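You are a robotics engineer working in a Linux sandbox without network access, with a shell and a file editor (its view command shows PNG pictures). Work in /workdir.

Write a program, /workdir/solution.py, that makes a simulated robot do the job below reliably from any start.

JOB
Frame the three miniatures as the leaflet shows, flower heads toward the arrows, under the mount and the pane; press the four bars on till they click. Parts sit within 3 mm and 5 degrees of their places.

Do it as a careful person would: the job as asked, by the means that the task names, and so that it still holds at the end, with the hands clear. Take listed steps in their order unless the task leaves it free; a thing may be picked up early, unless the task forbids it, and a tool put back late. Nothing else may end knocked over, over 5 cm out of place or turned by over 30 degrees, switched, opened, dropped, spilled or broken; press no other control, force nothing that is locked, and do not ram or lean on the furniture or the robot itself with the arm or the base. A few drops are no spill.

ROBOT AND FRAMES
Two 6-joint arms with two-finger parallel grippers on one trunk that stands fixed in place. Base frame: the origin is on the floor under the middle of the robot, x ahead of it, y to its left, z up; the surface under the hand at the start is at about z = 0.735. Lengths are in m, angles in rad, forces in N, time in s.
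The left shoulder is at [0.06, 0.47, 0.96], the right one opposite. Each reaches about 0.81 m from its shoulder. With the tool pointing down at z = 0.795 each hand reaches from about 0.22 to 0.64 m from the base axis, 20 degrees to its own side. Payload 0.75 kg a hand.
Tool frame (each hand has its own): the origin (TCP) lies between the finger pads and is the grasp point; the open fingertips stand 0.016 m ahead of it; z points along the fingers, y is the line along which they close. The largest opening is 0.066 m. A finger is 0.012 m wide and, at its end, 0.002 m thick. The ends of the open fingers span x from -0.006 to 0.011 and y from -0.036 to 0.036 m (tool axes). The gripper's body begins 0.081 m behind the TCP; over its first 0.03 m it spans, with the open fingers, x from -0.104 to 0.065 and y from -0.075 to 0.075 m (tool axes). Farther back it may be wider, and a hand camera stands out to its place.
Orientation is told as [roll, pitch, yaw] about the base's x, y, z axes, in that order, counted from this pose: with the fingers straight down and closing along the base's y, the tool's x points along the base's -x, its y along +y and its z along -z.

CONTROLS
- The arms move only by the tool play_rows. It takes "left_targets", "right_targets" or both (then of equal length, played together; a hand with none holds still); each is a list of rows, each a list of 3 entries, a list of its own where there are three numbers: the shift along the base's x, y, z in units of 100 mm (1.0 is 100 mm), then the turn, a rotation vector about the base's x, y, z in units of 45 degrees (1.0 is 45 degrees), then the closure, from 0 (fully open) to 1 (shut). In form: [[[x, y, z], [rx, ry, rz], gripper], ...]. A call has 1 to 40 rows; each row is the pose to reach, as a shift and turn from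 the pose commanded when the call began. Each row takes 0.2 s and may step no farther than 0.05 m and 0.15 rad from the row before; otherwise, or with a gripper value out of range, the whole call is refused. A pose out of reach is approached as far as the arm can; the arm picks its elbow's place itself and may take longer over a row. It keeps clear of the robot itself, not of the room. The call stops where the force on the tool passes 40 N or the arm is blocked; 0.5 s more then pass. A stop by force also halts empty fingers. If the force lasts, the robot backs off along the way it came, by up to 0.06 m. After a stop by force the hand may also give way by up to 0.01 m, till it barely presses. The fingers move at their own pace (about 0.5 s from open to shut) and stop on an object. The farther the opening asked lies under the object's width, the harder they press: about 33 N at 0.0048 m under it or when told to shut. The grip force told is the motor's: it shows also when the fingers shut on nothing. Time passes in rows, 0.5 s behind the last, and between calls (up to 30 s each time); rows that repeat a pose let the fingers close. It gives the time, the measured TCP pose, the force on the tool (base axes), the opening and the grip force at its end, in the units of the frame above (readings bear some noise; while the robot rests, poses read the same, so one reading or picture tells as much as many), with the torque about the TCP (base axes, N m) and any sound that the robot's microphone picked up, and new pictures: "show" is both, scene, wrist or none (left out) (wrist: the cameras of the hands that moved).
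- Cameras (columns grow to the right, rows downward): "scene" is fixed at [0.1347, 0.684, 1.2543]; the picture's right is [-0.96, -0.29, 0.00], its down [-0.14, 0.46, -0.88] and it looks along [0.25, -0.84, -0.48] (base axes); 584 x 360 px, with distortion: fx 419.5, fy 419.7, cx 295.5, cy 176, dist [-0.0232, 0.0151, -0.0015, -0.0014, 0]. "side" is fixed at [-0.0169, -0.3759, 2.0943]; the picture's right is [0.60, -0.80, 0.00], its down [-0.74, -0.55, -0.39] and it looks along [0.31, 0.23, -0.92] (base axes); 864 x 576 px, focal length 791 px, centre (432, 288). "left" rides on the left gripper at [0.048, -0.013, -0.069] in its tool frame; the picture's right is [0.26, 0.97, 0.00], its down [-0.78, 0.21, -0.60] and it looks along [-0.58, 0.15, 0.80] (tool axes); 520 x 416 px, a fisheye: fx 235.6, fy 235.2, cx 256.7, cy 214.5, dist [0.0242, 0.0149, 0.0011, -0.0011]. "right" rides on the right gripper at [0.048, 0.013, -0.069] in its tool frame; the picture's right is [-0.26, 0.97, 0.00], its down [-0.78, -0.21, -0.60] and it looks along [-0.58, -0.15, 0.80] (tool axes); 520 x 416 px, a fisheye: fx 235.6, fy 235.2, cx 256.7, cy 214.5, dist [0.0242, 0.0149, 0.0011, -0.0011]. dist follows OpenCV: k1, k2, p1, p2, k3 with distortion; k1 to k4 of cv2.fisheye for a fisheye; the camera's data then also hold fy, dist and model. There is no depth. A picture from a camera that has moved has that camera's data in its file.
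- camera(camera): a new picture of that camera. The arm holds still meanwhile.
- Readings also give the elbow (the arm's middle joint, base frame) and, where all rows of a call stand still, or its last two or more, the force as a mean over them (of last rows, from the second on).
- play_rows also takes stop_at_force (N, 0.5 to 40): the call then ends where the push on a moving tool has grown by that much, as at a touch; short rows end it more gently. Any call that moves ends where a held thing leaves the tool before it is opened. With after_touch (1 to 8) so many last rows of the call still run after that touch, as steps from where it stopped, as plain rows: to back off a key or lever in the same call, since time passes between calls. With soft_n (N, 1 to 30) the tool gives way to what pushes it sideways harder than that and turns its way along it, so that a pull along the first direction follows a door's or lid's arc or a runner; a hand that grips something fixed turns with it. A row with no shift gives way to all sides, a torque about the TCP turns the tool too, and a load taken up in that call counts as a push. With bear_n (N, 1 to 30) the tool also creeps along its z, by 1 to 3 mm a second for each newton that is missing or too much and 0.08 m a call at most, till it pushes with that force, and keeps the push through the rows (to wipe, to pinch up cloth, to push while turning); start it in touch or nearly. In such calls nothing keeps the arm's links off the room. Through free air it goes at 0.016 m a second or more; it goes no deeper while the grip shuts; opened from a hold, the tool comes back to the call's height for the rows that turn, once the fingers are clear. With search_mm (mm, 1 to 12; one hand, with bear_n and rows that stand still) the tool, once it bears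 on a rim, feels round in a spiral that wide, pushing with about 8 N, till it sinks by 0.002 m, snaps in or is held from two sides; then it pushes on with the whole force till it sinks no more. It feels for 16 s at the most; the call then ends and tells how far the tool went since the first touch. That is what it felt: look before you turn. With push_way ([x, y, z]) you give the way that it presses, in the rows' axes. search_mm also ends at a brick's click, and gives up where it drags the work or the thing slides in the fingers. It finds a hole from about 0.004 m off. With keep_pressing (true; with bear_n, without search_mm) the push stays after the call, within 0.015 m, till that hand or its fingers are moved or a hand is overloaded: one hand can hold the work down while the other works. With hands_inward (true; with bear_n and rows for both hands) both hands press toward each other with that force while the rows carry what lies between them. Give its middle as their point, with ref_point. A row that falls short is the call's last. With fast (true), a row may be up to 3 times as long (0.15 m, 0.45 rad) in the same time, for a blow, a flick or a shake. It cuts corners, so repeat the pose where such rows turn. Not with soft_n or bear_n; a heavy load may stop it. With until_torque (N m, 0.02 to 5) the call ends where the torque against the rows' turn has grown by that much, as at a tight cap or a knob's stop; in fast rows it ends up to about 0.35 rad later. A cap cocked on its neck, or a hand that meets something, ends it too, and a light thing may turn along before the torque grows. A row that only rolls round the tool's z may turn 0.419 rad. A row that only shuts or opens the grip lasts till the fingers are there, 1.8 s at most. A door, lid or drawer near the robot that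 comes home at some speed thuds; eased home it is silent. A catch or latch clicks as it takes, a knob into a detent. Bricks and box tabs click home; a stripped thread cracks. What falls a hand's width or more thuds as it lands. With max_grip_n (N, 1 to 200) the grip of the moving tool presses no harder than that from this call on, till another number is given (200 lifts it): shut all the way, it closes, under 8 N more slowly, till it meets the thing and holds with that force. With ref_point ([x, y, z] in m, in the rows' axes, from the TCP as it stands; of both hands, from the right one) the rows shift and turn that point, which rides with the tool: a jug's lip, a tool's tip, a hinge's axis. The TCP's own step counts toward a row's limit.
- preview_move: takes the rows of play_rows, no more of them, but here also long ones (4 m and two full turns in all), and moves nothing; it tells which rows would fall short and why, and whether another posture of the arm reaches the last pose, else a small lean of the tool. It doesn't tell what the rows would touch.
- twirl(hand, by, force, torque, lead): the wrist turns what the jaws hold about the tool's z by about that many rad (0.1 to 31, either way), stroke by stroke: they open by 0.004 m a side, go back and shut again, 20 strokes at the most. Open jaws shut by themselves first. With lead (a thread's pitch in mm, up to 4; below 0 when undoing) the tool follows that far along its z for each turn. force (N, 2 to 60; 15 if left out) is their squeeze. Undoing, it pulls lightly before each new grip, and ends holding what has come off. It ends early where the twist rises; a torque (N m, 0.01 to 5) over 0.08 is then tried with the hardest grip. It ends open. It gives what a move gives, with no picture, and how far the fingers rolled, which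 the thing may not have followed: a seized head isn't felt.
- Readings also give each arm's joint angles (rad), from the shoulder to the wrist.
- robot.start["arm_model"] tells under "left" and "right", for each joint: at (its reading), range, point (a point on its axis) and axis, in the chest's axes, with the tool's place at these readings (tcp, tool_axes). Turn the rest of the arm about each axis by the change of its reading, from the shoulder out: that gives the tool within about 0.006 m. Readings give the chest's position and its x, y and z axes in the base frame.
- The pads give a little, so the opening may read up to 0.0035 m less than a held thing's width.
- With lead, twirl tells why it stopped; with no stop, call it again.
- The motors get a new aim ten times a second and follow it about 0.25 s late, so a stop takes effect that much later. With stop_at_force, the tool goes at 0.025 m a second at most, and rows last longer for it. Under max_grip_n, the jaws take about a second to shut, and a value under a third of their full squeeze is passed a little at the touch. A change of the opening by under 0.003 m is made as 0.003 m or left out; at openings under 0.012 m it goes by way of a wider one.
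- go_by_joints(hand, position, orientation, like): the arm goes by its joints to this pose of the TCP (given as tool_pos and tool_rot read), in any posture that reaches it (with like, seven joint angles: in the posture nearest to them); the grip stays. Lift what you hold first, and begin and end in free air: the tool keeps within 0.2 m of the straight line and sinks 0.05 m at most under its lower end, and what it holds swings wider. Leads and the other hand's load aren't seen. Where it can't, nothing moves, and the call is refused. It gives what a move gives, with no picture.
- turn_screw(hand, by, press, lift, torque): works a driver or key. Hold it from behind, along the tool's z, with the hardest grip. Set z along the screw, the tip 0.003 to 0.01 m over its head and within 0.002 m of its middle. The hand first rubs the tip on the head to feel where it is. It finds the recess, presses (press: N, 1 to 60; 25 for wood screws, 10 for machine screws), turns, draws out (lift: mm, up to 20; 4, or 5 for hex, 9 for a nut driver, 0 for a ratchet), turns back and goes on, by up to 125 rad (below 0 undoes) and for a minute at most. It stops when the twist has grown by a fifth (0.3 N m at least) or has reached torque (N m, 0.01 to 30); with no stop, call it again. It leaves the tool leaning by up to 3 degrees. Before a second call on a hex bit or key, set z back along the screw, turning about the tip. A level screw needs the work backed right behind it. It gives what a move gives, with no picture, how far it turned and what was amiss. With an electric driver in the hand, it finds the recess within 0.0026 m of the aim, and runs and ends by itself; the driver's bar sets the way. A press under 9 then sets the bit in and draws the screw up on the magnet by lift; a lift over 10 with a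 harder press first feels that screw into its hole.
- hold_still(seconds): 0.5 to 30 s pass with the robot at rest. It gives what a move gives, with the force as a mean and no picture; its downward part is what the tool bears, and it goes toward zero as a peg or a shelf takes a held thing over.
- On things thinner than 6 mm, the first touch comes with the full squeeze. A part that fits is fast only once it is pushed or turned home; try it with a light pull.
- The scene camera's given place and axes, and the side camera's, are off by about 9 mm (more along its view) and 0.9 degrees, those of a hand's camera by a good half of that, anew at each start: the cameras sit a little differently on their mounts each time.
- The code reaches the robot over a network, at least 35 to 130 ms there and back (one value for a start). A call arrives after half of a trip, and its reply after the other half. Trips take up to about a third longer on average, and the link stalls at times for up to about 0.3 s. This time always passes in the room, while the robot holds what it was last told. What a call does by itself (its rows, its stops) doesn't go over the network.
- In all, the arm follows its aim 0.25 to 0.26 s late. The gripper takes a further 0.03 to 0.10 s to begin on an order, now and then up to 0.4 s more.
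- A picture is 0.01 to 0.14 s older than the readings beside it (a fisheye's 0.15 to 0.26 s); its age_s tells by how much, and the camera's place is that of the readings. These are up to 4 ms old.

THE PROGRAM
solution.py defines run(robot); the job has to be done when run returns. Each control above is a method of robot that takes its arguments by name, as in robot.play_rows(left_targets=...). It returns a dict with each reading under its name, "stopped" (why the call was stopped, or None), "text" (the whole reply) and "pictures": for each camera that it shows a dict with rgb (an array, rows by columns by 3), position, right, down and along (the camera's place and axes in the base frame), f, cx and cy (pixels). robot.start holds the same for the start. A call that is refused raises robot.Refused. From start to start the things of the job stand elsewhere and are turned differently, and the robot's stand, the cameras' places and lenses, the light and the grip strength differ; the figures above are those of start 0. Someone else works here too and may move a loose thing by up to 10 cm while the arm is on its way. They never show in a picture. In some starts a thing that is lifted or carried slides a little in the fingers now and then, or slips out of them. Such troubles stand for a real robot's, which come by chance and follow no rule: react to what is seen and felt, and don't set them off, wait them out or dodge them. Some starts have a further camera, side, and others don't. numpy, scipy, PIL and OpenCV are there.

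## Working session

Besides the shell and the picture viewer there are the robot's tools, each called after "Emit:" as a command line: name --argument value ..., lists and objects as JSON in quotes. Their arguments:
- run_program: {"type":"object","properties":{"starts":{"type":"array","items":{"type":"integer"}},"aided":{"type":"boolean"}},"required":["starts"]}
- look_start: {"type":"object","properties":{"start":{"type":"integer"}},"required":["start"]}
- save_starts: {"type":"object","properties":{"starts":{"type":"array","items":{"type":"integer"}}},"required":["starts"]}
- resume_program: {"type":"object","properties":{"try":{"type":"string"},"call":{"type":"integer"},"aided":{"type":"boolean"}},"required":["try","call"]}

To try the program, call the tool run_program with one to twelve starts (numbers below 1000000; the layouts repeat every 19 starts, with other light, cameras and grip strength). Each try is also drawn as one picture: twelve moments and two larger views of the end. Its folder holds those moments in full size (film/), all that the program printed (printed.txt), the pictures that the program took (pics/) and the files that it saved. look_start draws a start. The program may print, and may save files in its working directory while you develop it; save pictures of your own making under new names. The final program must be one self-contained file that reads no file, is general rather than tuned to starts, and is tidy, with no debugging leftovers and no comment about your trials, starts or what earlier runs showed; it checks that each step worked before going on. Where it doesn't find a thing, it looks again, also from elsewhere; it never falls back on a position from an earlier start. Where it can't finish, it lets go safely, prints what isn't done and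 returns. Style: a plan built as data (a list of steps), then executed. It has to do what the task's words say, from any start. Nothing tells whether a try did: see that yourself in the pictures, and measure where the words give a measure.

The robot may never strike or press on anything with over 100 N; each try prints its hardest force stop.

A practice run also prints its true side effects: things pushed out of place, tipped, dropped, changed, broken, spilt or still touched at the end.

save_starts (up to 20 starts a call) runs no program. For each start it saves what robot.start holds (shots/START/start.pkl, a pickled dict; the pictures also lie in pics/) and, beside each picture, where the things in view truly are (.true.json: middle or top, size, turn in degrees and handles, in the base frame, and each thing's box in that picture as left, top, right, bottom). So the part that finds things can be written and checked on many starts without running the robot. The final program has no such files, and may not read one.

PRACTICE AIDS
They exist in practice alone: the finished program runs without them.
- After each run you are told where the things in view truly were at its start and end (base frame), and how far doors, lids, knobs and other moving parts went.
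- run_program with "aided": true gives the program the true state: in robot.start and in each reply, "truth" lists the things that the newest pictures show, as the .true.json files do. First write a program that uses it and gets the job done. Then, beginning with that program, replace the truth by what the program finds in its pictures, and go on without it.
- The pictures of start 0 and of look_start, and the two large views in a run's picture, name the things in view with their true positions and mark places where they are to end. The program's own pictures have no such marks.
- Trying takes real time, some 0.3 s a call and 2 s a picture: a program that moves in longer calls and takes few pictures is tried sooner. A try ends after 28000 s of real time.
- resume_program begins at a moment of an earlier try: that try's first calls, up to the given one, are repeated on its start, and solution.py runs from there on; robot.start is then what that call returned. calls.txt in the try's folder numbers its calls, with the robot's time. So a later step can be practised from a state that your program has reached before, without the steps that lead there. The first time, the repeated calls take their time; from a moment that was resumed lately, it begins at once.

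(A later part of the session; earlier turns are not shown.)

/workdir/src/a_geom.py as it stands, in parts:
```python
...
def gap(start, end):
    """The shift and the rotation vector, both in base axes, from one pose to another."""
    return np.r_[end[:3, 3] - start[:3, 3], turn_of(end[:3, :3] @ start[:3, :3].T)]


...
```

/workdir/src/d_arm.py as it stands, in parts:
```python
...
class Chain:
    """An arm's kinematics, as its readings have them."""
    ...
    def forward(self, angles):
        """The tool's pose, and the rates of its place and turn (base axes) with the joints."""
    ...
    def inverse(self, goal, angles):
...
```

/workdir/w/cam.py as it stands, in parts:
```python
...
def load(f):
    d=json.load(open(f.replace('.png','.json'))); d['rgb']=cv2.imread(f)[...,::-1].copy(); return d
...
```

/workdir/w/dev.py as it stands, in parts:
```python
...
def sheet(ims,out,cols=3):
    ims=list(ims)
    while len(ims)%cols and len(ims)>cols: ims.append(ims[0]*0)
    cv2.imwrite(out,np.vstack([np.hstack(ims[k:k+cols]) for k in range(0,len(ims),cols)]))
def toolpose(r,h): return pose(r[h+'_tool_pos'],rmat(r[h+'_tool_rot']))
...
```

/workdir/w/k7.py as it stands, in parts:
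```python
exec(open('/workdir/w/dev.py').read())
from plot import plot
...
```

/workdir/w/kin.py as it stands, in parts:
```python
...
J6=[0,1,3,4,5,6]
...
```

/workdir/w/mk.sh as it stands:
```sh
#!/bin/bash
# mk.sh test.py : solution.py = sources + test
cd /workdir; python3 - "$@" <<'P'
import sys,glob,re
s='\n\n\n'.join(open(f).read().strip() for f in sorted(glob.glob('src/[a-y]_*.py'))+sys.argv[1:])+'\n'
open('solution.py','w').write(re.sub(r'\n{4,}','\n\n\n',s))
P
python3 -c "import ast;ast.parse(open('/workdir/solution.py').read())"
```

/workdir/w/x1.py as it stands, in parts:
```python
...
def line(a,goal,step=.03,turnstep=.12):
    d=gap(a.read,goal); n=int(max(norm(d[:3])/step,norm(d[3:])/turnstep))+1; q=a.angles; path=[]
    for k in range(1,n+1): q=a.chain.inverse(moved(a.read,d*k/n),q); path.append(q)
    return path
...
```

```bash
cd /workdir
grep -v '^left_\|^chest\|^right_\(elbow\|grip\|finger\|joint\|tool_rot\)' runs/005_start7/printed.txt | cut -c1-220
```

```text
big [  0.7   1.1  -4.2 -14.   22.2   3.8] [ -0.9  -0.7   8.  -14.6  -7.2   0.8   0.5 -10.1  -7.3  -0.1   0.5  -0.5   2.7  16.3   6.9   2.8   3.5   3.4]
big [-0.6  0.1 -1.1  2.6  3.1 -5.1] [ -0.4  -1.1   8.2 -13.5  -9.7  -0.5  -0.1  -9.4  -6.8   1.1   0.3   0.5   2.8  16.4   5.9   2.9   2.9   2.9]
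big [ 1.4  2.3  3.5  9.  -4.   2.2] [ -0.8  -1.1   9.  -16.3  -8.5  -0.    0.1 -13.5 -13.1   3.2  -0.2  -0.2   3.   16.3   6.3   3.1   2.9   2.7]
big [ 0.9  0.8  2.2  3.  -2.   2.2] [ -1.2  -1.1   9.3 -16.9  -7.3   0.4   0.1 -15.9 -15.5   3.9   0.9  -1.5   3.   16.4   6.4   3.2   3.    3.3]
big [-0.6 -0.5 -2.  -5.   5.   1.2] [ -1.2  -1.2   9.9 -17.5  -7.5   0.4   0.4 -15.5 -16.5   3.4   3.4  -1.7   3.   17.5   5.9   3.1   2.1   3.3]
big [-0.1 -1.3 -0.6 -0.   3.  -1.8] [ -1.2  -1.2   9.  -17.1  -7.3   0.4   0.2 -14.9 -13.3   3.9   0.6  -2.8   3.   17.3   5.1   3.1   2.    3.4]
all
[[0.9 0.8 1.  2.6 2.9 2.7]
 [0.6 0.4 0.9 2.1 2.8 2.3]
 [0.8 0.7 1.3 2.3 2.5 3. ]
 [0.8 0.7 1.1 1.9 2.3 2.5]
 [0.7 0.7 0.9 2.4 3.  3. ]
 [0.3 0.4 0.7 1.5 1.1 0.8]]
relax
[[0.9 0.6 0.8 2.4 2.2 2.2]
 [0.6 0.4 0.8 2.1 2.1 2.5]
 [1.  0.6 1.2 2.4 3.4 3.1]
 [0.9 0.8 1.2 3.4 3.4 3.6]
 [1.1 1.1 1.7 4.2 4.3 1.6]
 [0.2 0.3 0.5 1.2 1.5 0.3]]
sparse
[[0.8 0.6 1.5 4.5 4.1 3.4]
 [0.9 0.9 1.7 5.1 5.3 4.5]
 [0.7 0.8 0.9 5.4 4.4 1.7]
 [0.5 0.5 0.5 3.7 4.  2. ]
 [0.5 0.6 0.5 5.5 5.  1.4]
 [0.4 0.3 0.5 1.4 1.8 0.9]]
sparse-relax
[[0.7 0.7 1.1 2.6 5.8 1.6]
 [0.5 0.6 1.1 3.6 5.7 2.1]
 [0.7 0.3 0.9 3.1 6.8 1.9]
 [0.6 0.7 0.9 3.7 4.9 2.5]
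 [0.6 0.8 1.1 3.5 4.1 2.8]
 [0.2 0.2 0.4 1.1 1.3 0.8]]
0.002 [301.1 -99.3 762.8] [ 0.9 21.2  4.4 -2.3 -1.5  3.5] [0.6, 0.9, 3.7] [-0.25, 0.09, 0.05]
0.004 [ 300.2 -100.4  759.7] [ 4.  20.2  4.3 -4.7 -1.   7.1] [1.4, 2.2, 4.5] [-0.23, 0.17, 0.03]
0.006 [300.8 -99.6 757.9] [ 2.1 18.6 -3.5  1.6 -3.   1.6] [-6.1, -10.4, 3.3] [0.19, -0.08, -0.02]
0.008 [ 300.6 -100.9  755.3] [-2.9 20.6  1.7  4.5  3.6 -1.6] [0.7, 2.9, 3.0] [-0.27, 0.12, 0.02]
0.01 [ 300.5 -100.6  753.5] [ 3.8 17.9 -4.1  3.2  0.7  4.4] [-5.6, -9.6, 3.3] [0.19, -0.18, 0.09]
0.012 [ 299.8 -101.1  751.8] [ 3.6 21.1  2.9  1.5 -2.   5.6] [2.0, 1.9, 4.5] [-0.26, 0.07, 0.04]
0.014 [ 299.5 -101.8  750.3] [  3.4  23.1 -11.2  -1.5  -3.8   3.1] [-5.9, -8.9, 9.3] [-0.17, 0.16, -0.07]
0.016 [ 299.6 -101.5  750.3] [  0.7  27.7 -11.3   1.7  -6.8   3. ] [-8.0, -12.4, 11.3] [0.0, -0.06, 0.01]
0.018000000000000002 [ 299.7 -101.4  750.3] [  3.8  32.  -10.8  -2.8 -11.5   6.2] [-5.5, -10.9, 15.8] [-0.3, 0.24, -0.07]
0.02 [ 299.8 -101.4  750.3] [  4.   36.5 -10.7  -2.6 -16.1   6.2] [-6.9, -12.8, 20.7] [-0.3, 0.22, -0.1]
0.022 [ 299.8 -101.4  750.3] [  4.   41.1 -10.8  -2.4 -20.6   5.9] [-8.8, -14.9, 24.8] [-0.33, 0.28, -0.06]
[  0.  439.7 211.   -0.3  -0.1  -0. ]
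0 [ 299.6 -101.5  750.2] [ 0.1 -0.1 -0.2 -1.1 -0.4  6.9] [-0.5, 1.6, 0.4] [0.1, -0.09, 0.06] None
3 [ 299.7 -101.6  750.2] [ 0.6 17.4  5.8 -2.3  1.2  8.4] [3.0, 5.1, 11.3] [-0.27, 0.13, 0.02] None
6 [ 299.8 -101.7  750.3] [ 1.4 35.6 11.  -4.4  3.8 10.7] [4.9, 7.3, 18.1] [-0.21, 0.05, 0.0] None
9 [ 299.8 -101.8  750.4] [ 1.5 53.2 17.5 -4.7  4.2 11. ] [6.4, 8.5, 25.6] [-0.12, 0.02, 0.0] None
12 [ 299.9 -101.9  750.5] [ 1.8 70.6 24.3 -5.1  4.4 11.6] [5.5, 8.2, 33.1] [-0.1, 0.02, 0.04] None
15 [ 301.5 -102.1  750.2] [-0. -0.  0.  0. -0. -0.] [1.1, 1.5, -0.6] [0.2, -0.07, -0.03] stopped in row 2 (right hand): the force on the tool passed its limit at 51 N (the readings are from after the stop); the commanded
t: 532.5
right_tool_pos: [0.3021, -0.1005, 0.7502]
right_contact_force: [-2.8, -6.9, 7.7]
right_mean force: [-2.68, -5.56, 8.91]
right_wrist_torque: [0.18, -0.08, 0.03]
right joints allow a turn about the tool's z of: [0.524, -5.585]
stops so far: 1, th
t: 535.0
right_tool_pos: [0.3021, -0.1005, 0.7502]
right_contact_force: [-5.2, -9.6, 16.8]
right_mean force: [-5.92, -10.85, 18.49]
right_wrist_torque: [-0.01, 0.02, -0.03]
right joints allow a turn about the tool's z of: [0.524, -5.585]
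stop
t: 536.7
right_tool_pos: [0.302, -0.1005, 0.7501]
right_contact_force: [-1.2, -0.8, 0.8]
right_mean force: [-8.21, -14.55, 26.83]
right_wrist_torque: [0.22, -0.12, 0.01]
right joints allow a turn about the tool's z of: [0.524, -5.585]
stops so far: 2, the 
```

```bash
cd /workdir
cat > w/k8.py <<'E'
exec(open('/workdir/w/dev.py').read())
L=pickle.load(open(sys.argv[1],'rb')); st=pickle.load(open('shots/7/start.pkl','rb')); c=Chain(st,'right')
rows=[]
for p,(tag,g,aim,read,q,trail,r) in zip(L,L[1:]):
    if tag in('touch','press','big'): continue
    qa=c.inverse(aim,q); rows.append((tag,qa-p[4],q-p[4],qa-q,qa-c.inverse(p[2],q)))
ims=[]
for j in range(6):
    im=np.full((500,640,3),255,np.uint8); x=np.array([r[1][j] for r in rows])*1e3; y=np.array([r[2][j] for r in rows])*1e3; m=np.median(x); sx=8 if j==1 else 14
    for v in range(-40,41,5):
        cv2.line(im,(320+v*sx,0),(320+v*sx,500),(220,)*3 if v else (120,)*3); cv2.line(im,(0,250-v*14),(640,250-v*14),(220,)*3 if v else (120,)*3)
    for r,a,b in zip(rows,x,y):
        col=(0,0,255) if r[0]=='wait' else (0,160,0) if r[0].endswith(' r') else (200,80,0) if 'relax' not in r[0] else (0,140,255)
        cv2.circle(im,(int(320+(a-m)*sx),int(250-b*14)),2,col,-1)
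    cv2.putText(im,f'j{j+1} mid {m:.1f}',(5,15),0,.5,(0,0,0)); ims.append(im)
sheet(ims,'w/a.png')
E
python3 w/k8.py runs/005_start7/log.pkl
```

```text
(no output)
```

View /workdir/w/a.png

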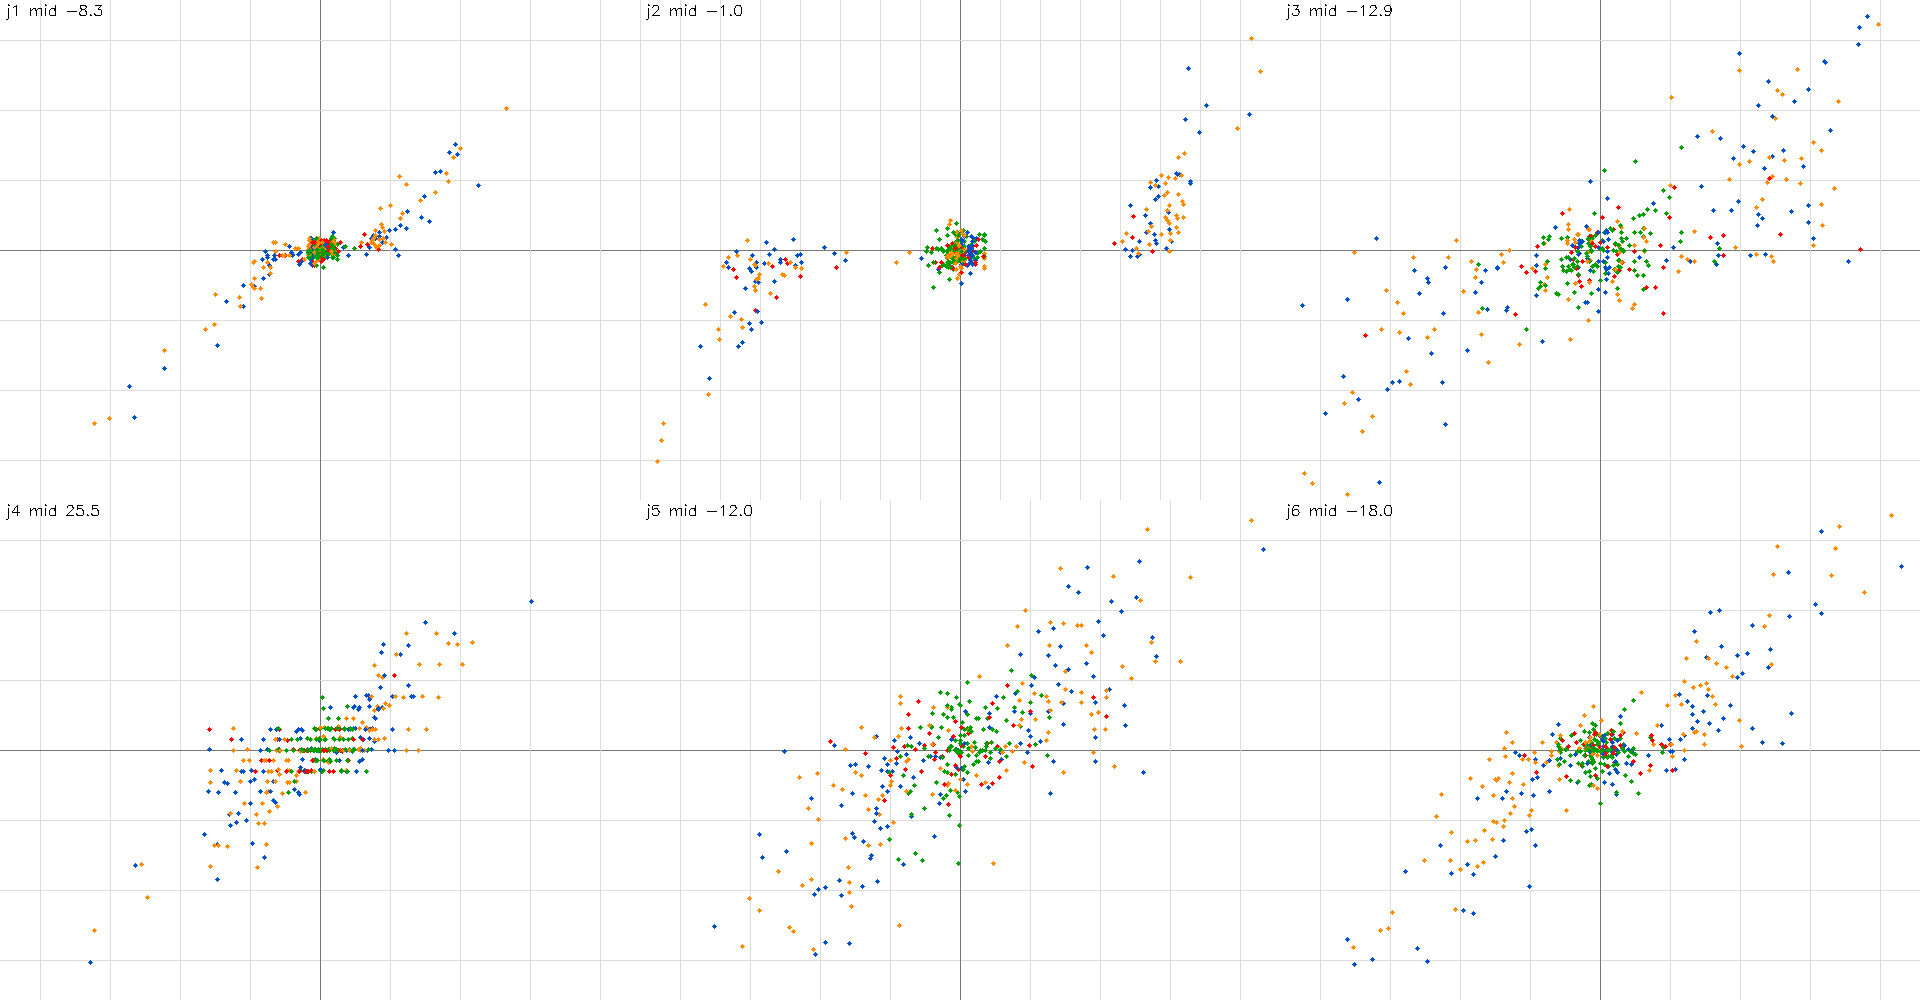

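```bash
cd /workdir; cat > w/k8.py <<'E'
exec(open('/workdir/w/dev.py').read())
L=pickle.load(open(sys.argv[1],'rb')); st=pickle.load(open('shots/7/start.pkl','rb')); c=Chain(st,'right')
def est(r):
    q=np.array(r['right_joint angles'])[J6]; T,J=c.forward(q); d=gap(T,toolpose(r,'right'))
    return q,d,J
D=np.array([est(l[6])[1] for l in L if l[0] not in('touch','press','big')]); print(D.mean(0)*1e3,D.std(0)*1e3)
def qq(r):
    q,d,J=est(r); return q+np.linalg.solve(J[:3].T@J[:3]/.12e-3**2+np.eye(6)/.6e-3**2,J[:3].T@(d-D.mean(0))[:3]/.12e-3**2)
rows=[]
for p,(tag,g,aim,read,q,trail,r) in zip(L,L[1:]):
    if tag in('touch','press','big'): continue
    q=qq(r);q0=qq(p[6]); qa=c.inverse(aim,q); rows.append((tag,qa-q0,q-q0,qa-q,qa-c.inverse(p[2],q),np.array(r['right_contact_force']),np.array(r['right_wrist_torque']),est(r)[2]))
ims=[]
for j in range(6):
    im=np.full((500,640,3),255,np.uint8); x=np.array([r[1][j] for r in rows])*1e3; y=np.array([r[2][j] for r in rows])*1e3; m=np.median(x); sx=8 if j==1 else 14
    for v in range(-40,41,5):
        cv2.line(im,(320+v*sx,0),(320+v*sx,500),(220,)*3 if v else (120,)*3); cv2.line(im,(0,250-v*14),(640,250-v*14),(220,)*3 if v else (120,)*3)
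    for r,a,b in zip(rows,x,y):
        col=(0,0,255) if r[0]=='wait' else (0,160,0) if r[0].endswith(' r') else (200,80,0) if 'relax' not in r[0] else (0,140,255)
        cv2.circle(im,(int(320+(a-m)*sx),int(250-b*14)),2,col,-1)
    cv2.putText(im,f'j{j+1} mid {m:.1f}',(5,15),0,.5,(0,0,0)); ims.append(im)
sheet(ims,'w/a.png')
mid=np.median([r[1] for r in rows],0)
for r in rows[:24]+rows[72:96]: print('%-8s'%r[0],'push',np.round((r[1]-mid)*1e3,1),'moved',np.round(r[2]*1e3,1),'tau',r[7][:3,:3].T@r[5])
E
python3 w/k8.py runs/005_start7/log.pkl
```

```text
[-0.02 -0.13 -0.08  0.04 -0.02 -0.04] [0.3  0.31 0.37 0.99 1.05 1.07]
all      push [-6.8 27.8  4.4  2.5 -4.2 10.1] moved [-3.2  6.4 -1.2  1.9  0.1  7. ] tau [ 0.23 -1.99 -0.81]
all      push [ -4.6 -14.4  14.5  -6.  -10.6  -0.4] moved [-2.3 -0.2  9.6 -2.1 -8.3 -2. ] tau [-0.04 -0.27 -3.82]
all      push [  3.1 -17.6 -12.1   2.7   6.4   5. ] moved [ 0.1 -0.4 -5.3  2.   4.9  0. ] tau [-0.29  1.73 -0.68]
all      push [  3.9 -20.   11.5  -4.3  -7.7   6.6] moved [ 0.2 -0.9  6.9  0.1 -7.1  0. ] tau [ 0.05 -0.2  -4.29]
all      push [ -1.6 -21.1 -10.3   0.4   7.4   7.2] moved [ -0.2  -0.2 -10.6   2.9  10.4   6. ] tau [-0.24  1.8   0.04]
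wait     push [ -1.3 -20.9   0.3  -2.5  -3.    1.2] moved [-0.3 -1.4 -0.9 -0.1 -0.2 -0. ] tau [ 0.08  1.71 -0.44]
all      push [  7.8  24.9 -21.3  -7.6  12.9 -18.3] moved [  5.1   3.  -13.7  -4.9  12.2 -18. ] tau [-0.28  1.17  4.54]
all      push [-3.8 24.4 -8.5  2.  -4.5  3.9] moved [ 0.1  3.3 -2.4  0.   0.   2. ] tau [0.25 0.64 3.71]
all      push [ -4.4 -19.8   7.    2.9  -5.7   1.4] moved [-1.  -0.5  5.1  0.4 -6.7  2. ] tau [ 0.8   0.75 -2.49]
all      push [ -3.8  -4.3 -12.1   4.3   7.7  -4.4] moved [ -0.7  -0.  -10.6   1.7  10.5  -2. ] tau [0.45 2.47 2.79]
all      push [ 1.2 21.4 11.6  3.4 -9.3  5.2] moved [ -0.1  -0.5  10.9   6.9 -11.   -0. ] tau [ 0.46 -1.89 -1.43]
wait     push [ 1.4 21.9  0.7 -3.5  1.7  5.2] moved [ 0.   1.   1.6 -2.   0.1 -0. ] tau [ 0.04 -1.99 -2.15]
all      push [  5.6 -25.2  -7.1  -7.3   6.9  22.1] moved [ 1.9  0.4 -6.8 -7.   9.  14. ] tau [-0.39  2.96  0.92]
all      push [  4.7 -29.3  11.5   4.2  -6.4   8.9] moved [ 0.7 -5.4  4.7  2.3 -7.   2. ] tau [-0.3  -0.57 -4.85]
all      push [  0.1 -20.6   7.2   3.    6.    4.3] moved [-0.2 -0.5  7.   4.9  0.2  1. ] tau [ 0.45 -0.55 -5.05]
all      push [  4.2  19.9 -11.9  -7.3   9.    6. ] moved [ 0.1 -0.4 -1.1 -1.9  4.   0. ] tau [-0.34  0.47  1.9 ]
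all      push [  3.8  21.  -15.   -6.8   5.1  -1.8] moved [ 1.2  0.5 -0.5 -5.3 -1.8 -0. ] tau [-0.23  1.61  3.66]
wait     push [  2.6  20.4 -14.5  -1.5   6.9  -1.8] moved [ 0.2 -0.  -1.9  0.1 -0.7  0. ] tau [-0.41  0.95  2.4 ]
all      push [-13.5 -31.4  11.7   3.   -3.3 -15.6] moved [-12.3  -6.4   1.6   3.9  -1.8 -15. ] tau [ 0.71  0.08 -4.53]
all      push [  5.7 -26.6  18.3  -4.8  -5.3   6.7] moved [-0.1 -5.6 14.8 -0.  -7.5 -0. ] tau [-0.21 -0.7  -5.17]
all      push [  7.   25.3 -11.3  -5.7   8.4   7.9] moved [ 1.9 -0.2 -1.4 -3.7  2.8  1. ] tau [-0.37 -0.05  2.11]
all      push [ -1.7  28.7 -10.6   2.9   2.3  -0.8] moved [-0.2  5.1 -2.2 -0.1  1.3  2. ] tau [-0.07  0.48  3.33]
all      push [ -1.2 -22.9   4.2   5.1   4.3  -0.2] moved [-0.1 -0.3 -0.9  5.   4.  -3. ] tau [ 0.62  1.89 -1.12]
wait     push [ -1.  -22.6   5.1   0.1   0.3   2.8] moved [-0.2 -1.3 -1.1  1.9  1.7 -0. ] tau [ 0.07  1.18 -1.59]
relax    push [  5.5 -36.8  29.    4.2  -9.5  16.7] moved [  5.4 -13.4  18.8   0.1  -4.6  14. ] tau [-0.56 -0.96 -5.06]
relax r  push [ 2.1 -3.9  7.8  1.5 -3.1  3.3] moved [-0.1 -0.3 -0.4 -0.  -0.2  2. ] tau [-0.99 -0.45 -1.85]
relax    push [-5.8 24.3 -6.6  5.   4.1 -7.4] moved [-4.3  5.  -7.1  3.9  7.9 -5. ] tau [0.26 0.98 3.81]
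relax r  push [ 1.9 -3.7  8.  -0.5 -4.8  1.3] moved [-0.2  0.1  0.2 -0.1 -1.9 -0. ] tau [ 0.26  0.09 -0.68]
relax    push [ -1.9  -7.5  16.4   0.8 -10.7  -2.8] moved [-0.3 -0.3  9.6 -0.1 -8.2 -2. ] tau [ 0.22 -1.39 -4.07]
relax r  push [ 1.8 -4.1  5.4 -1.4 -3.5  2.9] moved [-0.1 -0.9  3.1 -0.  -3.6 -0. ] tau [ 0.24 -0.38 -2.08]
relax    push [ -0.7  20.3 -14.5  -2.7  10.1   2.7] moved [ 0.2  1.2 -5.6  0.1  5.9  2. ] tau [0.26 1.39 4.08]
relax r  push [ 1.8 -4.1  2.3 -1.  -1.6  1.1] moved [-0.5 -0.4 -0.2  0.2  3.   0. ] tau [-0.43  1.48  1.02]
relax    push [ -1.8  20.1 -13.1   1.4   3.8  -3.5] moved [  0.6   0.8 -10.2   0.9   5.3  -0. ] tau [0.07 1.82 4.92]
relax r  push [ 1.  -4.   3.5 -1.1 -3.2  0.1] moved [-0.2 -0.2 -1.4 -0.7  1.8  0. ] tau [-0.27  1.73  2.32]
wait     push [ 1.1 -3.8  4.9 -0.4 -4.9  0.1] moved [ 0.2 -0.2 -2.1 -0.3  2.  -0. ] tau [-0.02  1.98  2.19]
relax    push [-16.1  23.4  20.3  -2.8 -20.1 -15.2] moved [-12.9   1.7  15.5  -1.6 -21.3 -13. ] tau [ 0.35 -3.27 -2.51]
relax r  push [ 0.8 -2.6  1.2  0.  -1.7  1. ] moved [-0.5  0.3 -0.  -0.2  1.8 -1. ] tau [-0.08  2.36  3.53]
relax    push [  1.1  23.1 -12.5   1.8   7.6   5.6] moved [ 0.3  0.4 -3.6  0.1  1.2  0. ] tau [-0.12 -0.2   2.08]
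relax r  push [ 0.1 -1.2 -0.9  1.6  1.9  1. ] moved [ 0.1  0.5 -2.5  0.   2.6 -0. ] tau [0.2  1.77 2.27]
relax    push [-3.4 22.9 -2.9  1.7  5.5  8.2] moved [ 0.1  1.9 -1.2  2.   8.1  3. ] tau [0.64 1.71 4.57]
relax r  push [-0.1 -1.8 -0.9  0.2 -1.1  2.7] moved [ 0.   0.1 -1.1 -0.   1.7  4. ] tau [-0.04  0.48  0.07]
relax    push [ -4.  -26.8  10.4  -2.4 -13.4  -6.9] moved [ -0.7  -5.    3.2  -4.3 -11.8  -0. ] tau [ 0.46 -0.35 -4.71]
relax r  push [-0.5 -0.3 -0.6  3.2  0.6 -1.7] moved [-0.2 -0.6  0.4  1.9 -3.2 -2. ] tau [ 0.02 -0.47 -1.56]
relax    push [ 3.4 26.1 -8.1  3.7  8.5 -7.8] moved [ 0.3  4.6 -7.6  2.1  8.7 -5. ] tau [-0.03  0.06  2.49]
relax r  push [-0.1 -0.5  2.6  2.1 -1.6 -0.3] moved [-0.2  0.7 -0.6  0.9  0.1 -0. ] tau [-0.03  0.78  0.89]
wait     push [ 0.1 -1.2  3.2  1.1 -1.7 -0.3] moved [ 0.2 -0.7 -0.5 -0.9  0.9  0. ] tau [0.22 1.44 0.99]
relax    push [12.7 26.7 -3.7 -1.3 -0.2 17.5] moved [ 9.6  1.8 -0.4 -1.8 -3.2 10. ] tau [-0.38 -1.29  0.11]
relax r  push [-0.1  0.8  3.6  2.4 -1.2  1. ] moved [-0.3 -0.7  3.3 -0.1 -1.4 -0. ] tau [-0.12 -1.11 -3.19]
```

View /workdir/w/a.png

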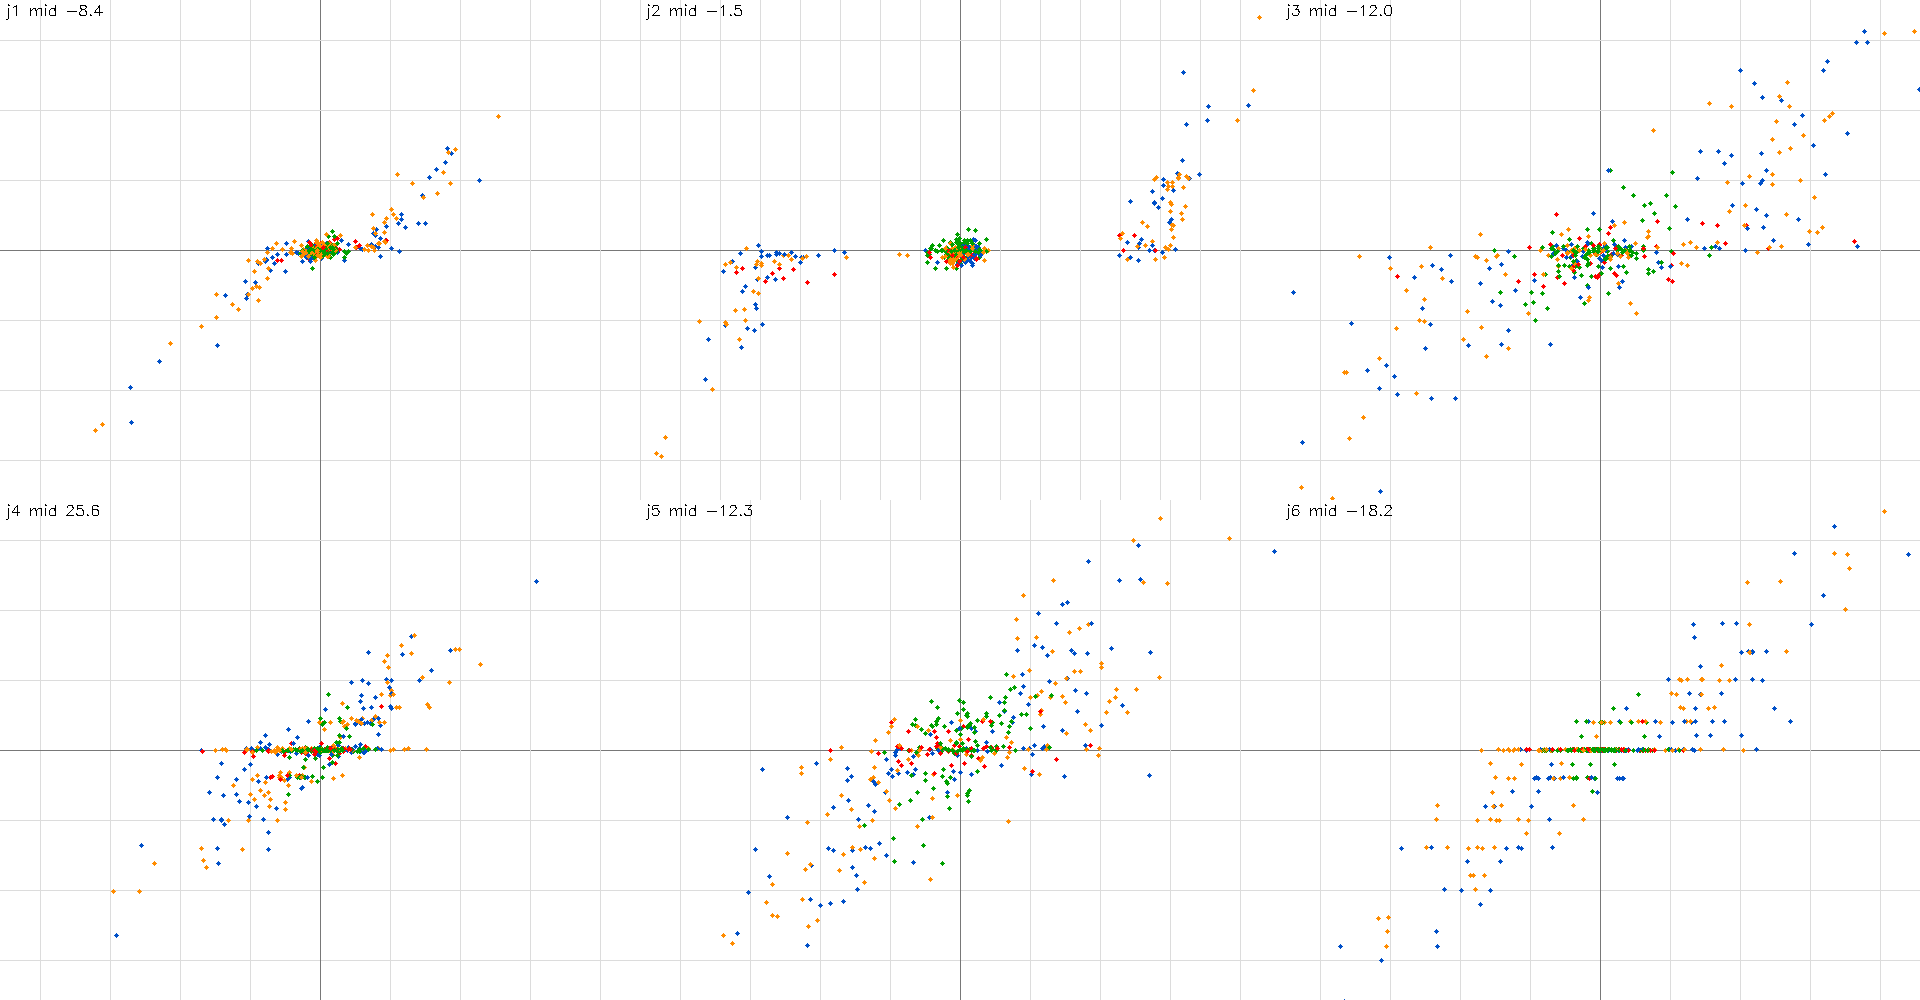

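```bash
cd /workdir; cat > w/k9.py <<'E'
src=open('/workdir/w/k8.py').read(); exec(src[:src.index('ims=[]')])
mid=np.median([r[1] for r in rows],0)
P=(np.array([r[1] for r in rows])-mid)*1e3; M=np.array([r[2] for r in rows])*1e3; Lg=P-M; tag=np.array([r[0] for r in rows]); ch=np.array([r[4] for r in rows])*1e3
for j in range(6):
    ok=(np.abs(M[:,j])>(1.5 if j<2 else 2.5))&(tag!='wait')
    base=np.c_[np.ones(len(P)),np.sign(M[:,j]),M[:,j]]
    for name,X in(('own',base),('+lags',np.c_[base,np.delete(Lg,j,1)]),('+moved',np.c_[base,np.delete(M,j,1)]),('+change',np.c_[base,ch])):
        c=np.linalg.lstsq(X[ok],Lg[ok,j],rcond=None)[0]; print(j+1,name,ok.sum(),c,'res',np.std((Lg[:,j]-X@c)[ok]).round(2))
F=np.array([np.r_[r[5],r[6]] for r in rows]); T=np.array([r[7].T@f for r,f in zip(rows,F)])
X=np.c_[np.ones(len(P)),Lg]
for j in range(6):
    c=np.linalg.lstsq(X,T[:,j],rcond=None)[0]; print('tau',j+1,c[1:]*1e3,np.std(T[:,j]-X@c).round(2),T[:,j].std().round(2))
E
python3 w/k9.py runs/005_start7/log.pkl
```

```text
[-0.02 -0.13 -0.08  0.04 -0.02 -0.04] [0.3  0.31 0.37 0.99 1.05 1.07]
1 own 55 [ 0.37  2.77 -0.  ] res 1.16
1 +lags 55 [ 0.22  2.56  0.01  0.    0.   -0.23  0.03  0.1 ] res 0.95
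1 +moved 55 [ 0.4   3.12 -0.03 -0.   -0.06  0.08 -0.05 -0.01] res 1.07
1 +change 55 [ 0.4   2.4  -0.3   0.24 -0.   -0.03  0.03 -0.03  0.  ] res 1.02
2 own 77 [-0.28 22.89 -0.07] res 2.04
2 +lags 77 [-0.27 22.16 -0.11  0.01 -0.17 -0.17  0.14  0.04] res 1.54
2 +moved 77 [-0.32 22.96 -0.09  0.12 -0.04 -0.07 -0.07 -0.02] res 1.94
2 +change 77 [-0.3  22.98 -0.14  0.02 -0.   -0.04 -0.12  0.    0.  ] res 1.9
3 own 132 [0.24 2.78 0.12] res 4.62
3 +lags 132 [ 0.59  2.95  0.05 -0.17 -0.06  0.08 -0.92  0.09] res 2.4
3 +moved 132 [ 0.41  3.28  0.01 -0.06 -0.4  -0.03  0.1   0.03] res 4.31
3 +change 132 [ 0.59  2.33 -0.26 -0.01 -0.04  0.29  0.09 -0.11  0.06] res 3.48
4 own 88 [-0.17  0.47  0.03] res 2.12
4 +lags 88 [ 0.12  0.34  0.05  0.16 -0.03  0.05  0.05 -0.4 ] res 1.64
4 +moved 88 [-0.13  0.48  0.06  0.2  -0.08  0.07  0.06 -0.  ] res 1.99
4 +change 88 [-0.29  0.24 -0.33  0.05 -0.    0.04  0.49  0.05  0.01] res 1.48
5 own 171 [ 0.38  1.65 -0.18] res 3.44
5 +lags 171 [ 0.43  0.8  -0.18  0.12 -0.02 -0.48  0.05 -0.07] res 2.45
5 +moved 171 [ 0.36  1.51 -0.19  0.17  0.3   0.02  0.12 -0.07] res 3.25
5 +change 171 [ 0.12  2.03 -0.56  0.04  0.02 -0.01 -0.01  0.44 -0.02] res 2.61
6 own 111 [ 0.76  2.29 -0.03] res 2.71
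6 +lags 111 [ 0.62  2.2  -0.06  0.36 -0.   -0.01 -0.24  0.02] res 2.5
6 +moved 111 [ 0.74  2.24 -0.03  0.11  0.03 -0.05  0.11  0.  ] res 2.6
6 +change 111 [ 0.83  1.83 -0.49  0.03 -0.   -0.02  0.    0.01  0.47] res 1.87
tau 1 [-70.94  -1.11   0.08 -12.34  -2.34   6.93] 0.27 0.29
tau 2 [ -14.15  -48.93 -225.91   16.26 -188.2   -23.61] 0.81 1.1
tau 3 [ -25.96   58.12 -386.88   34.16 -397.92  -43.54] 1.57 2.56
tau 4 [-25.35  -0.11   1.68 -14.1    0.37  -2.74] 0.1 0.12
tau 5 [ -13.94   69.43 -210.72   18.35 -240.72  -23.5 ] 0.84 1.74
tau 6 [-2.61  0.13  0.91 -3.67  1.09 -3.08] 0.03 0.03
```

```bash
cd /workdir; ls; ls src w runs; wc -l src/*.py
```

```text
pics
runs
shots
solution.py
src
start0
w
runs:
002_start5
003_start5
004_start1
004_start15
004_start8
005_start7

src:
a_geom.py
b_shapes.py
c_track.py
d_arm.py

w:
a.png
an1.py
an2.py
b.png
ba.py
ba1.py
base0.py
cam.py
dev.py
eyes.pkl
f1.py
f2.py
f3.py
f4.py
f5.py
fing.pkl
g1.py
g2.py
k1.py
k2.py
k3.py
k4.py
k5.py
k6.py
k7.py
k8.py
k9.py
kin.pkl
kin.py
mk.sh
mont.py
plot.py
scenes.png
side0.png
side1.png
side2.png
side3.png
t1.py
t2.py
truth.txt
x1.py
zoom.py
   89 src/a_geom.py
  179 src/b_shapes.py
  190 src/c_track.py
  111 src/d_arm.py
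  569 total
```

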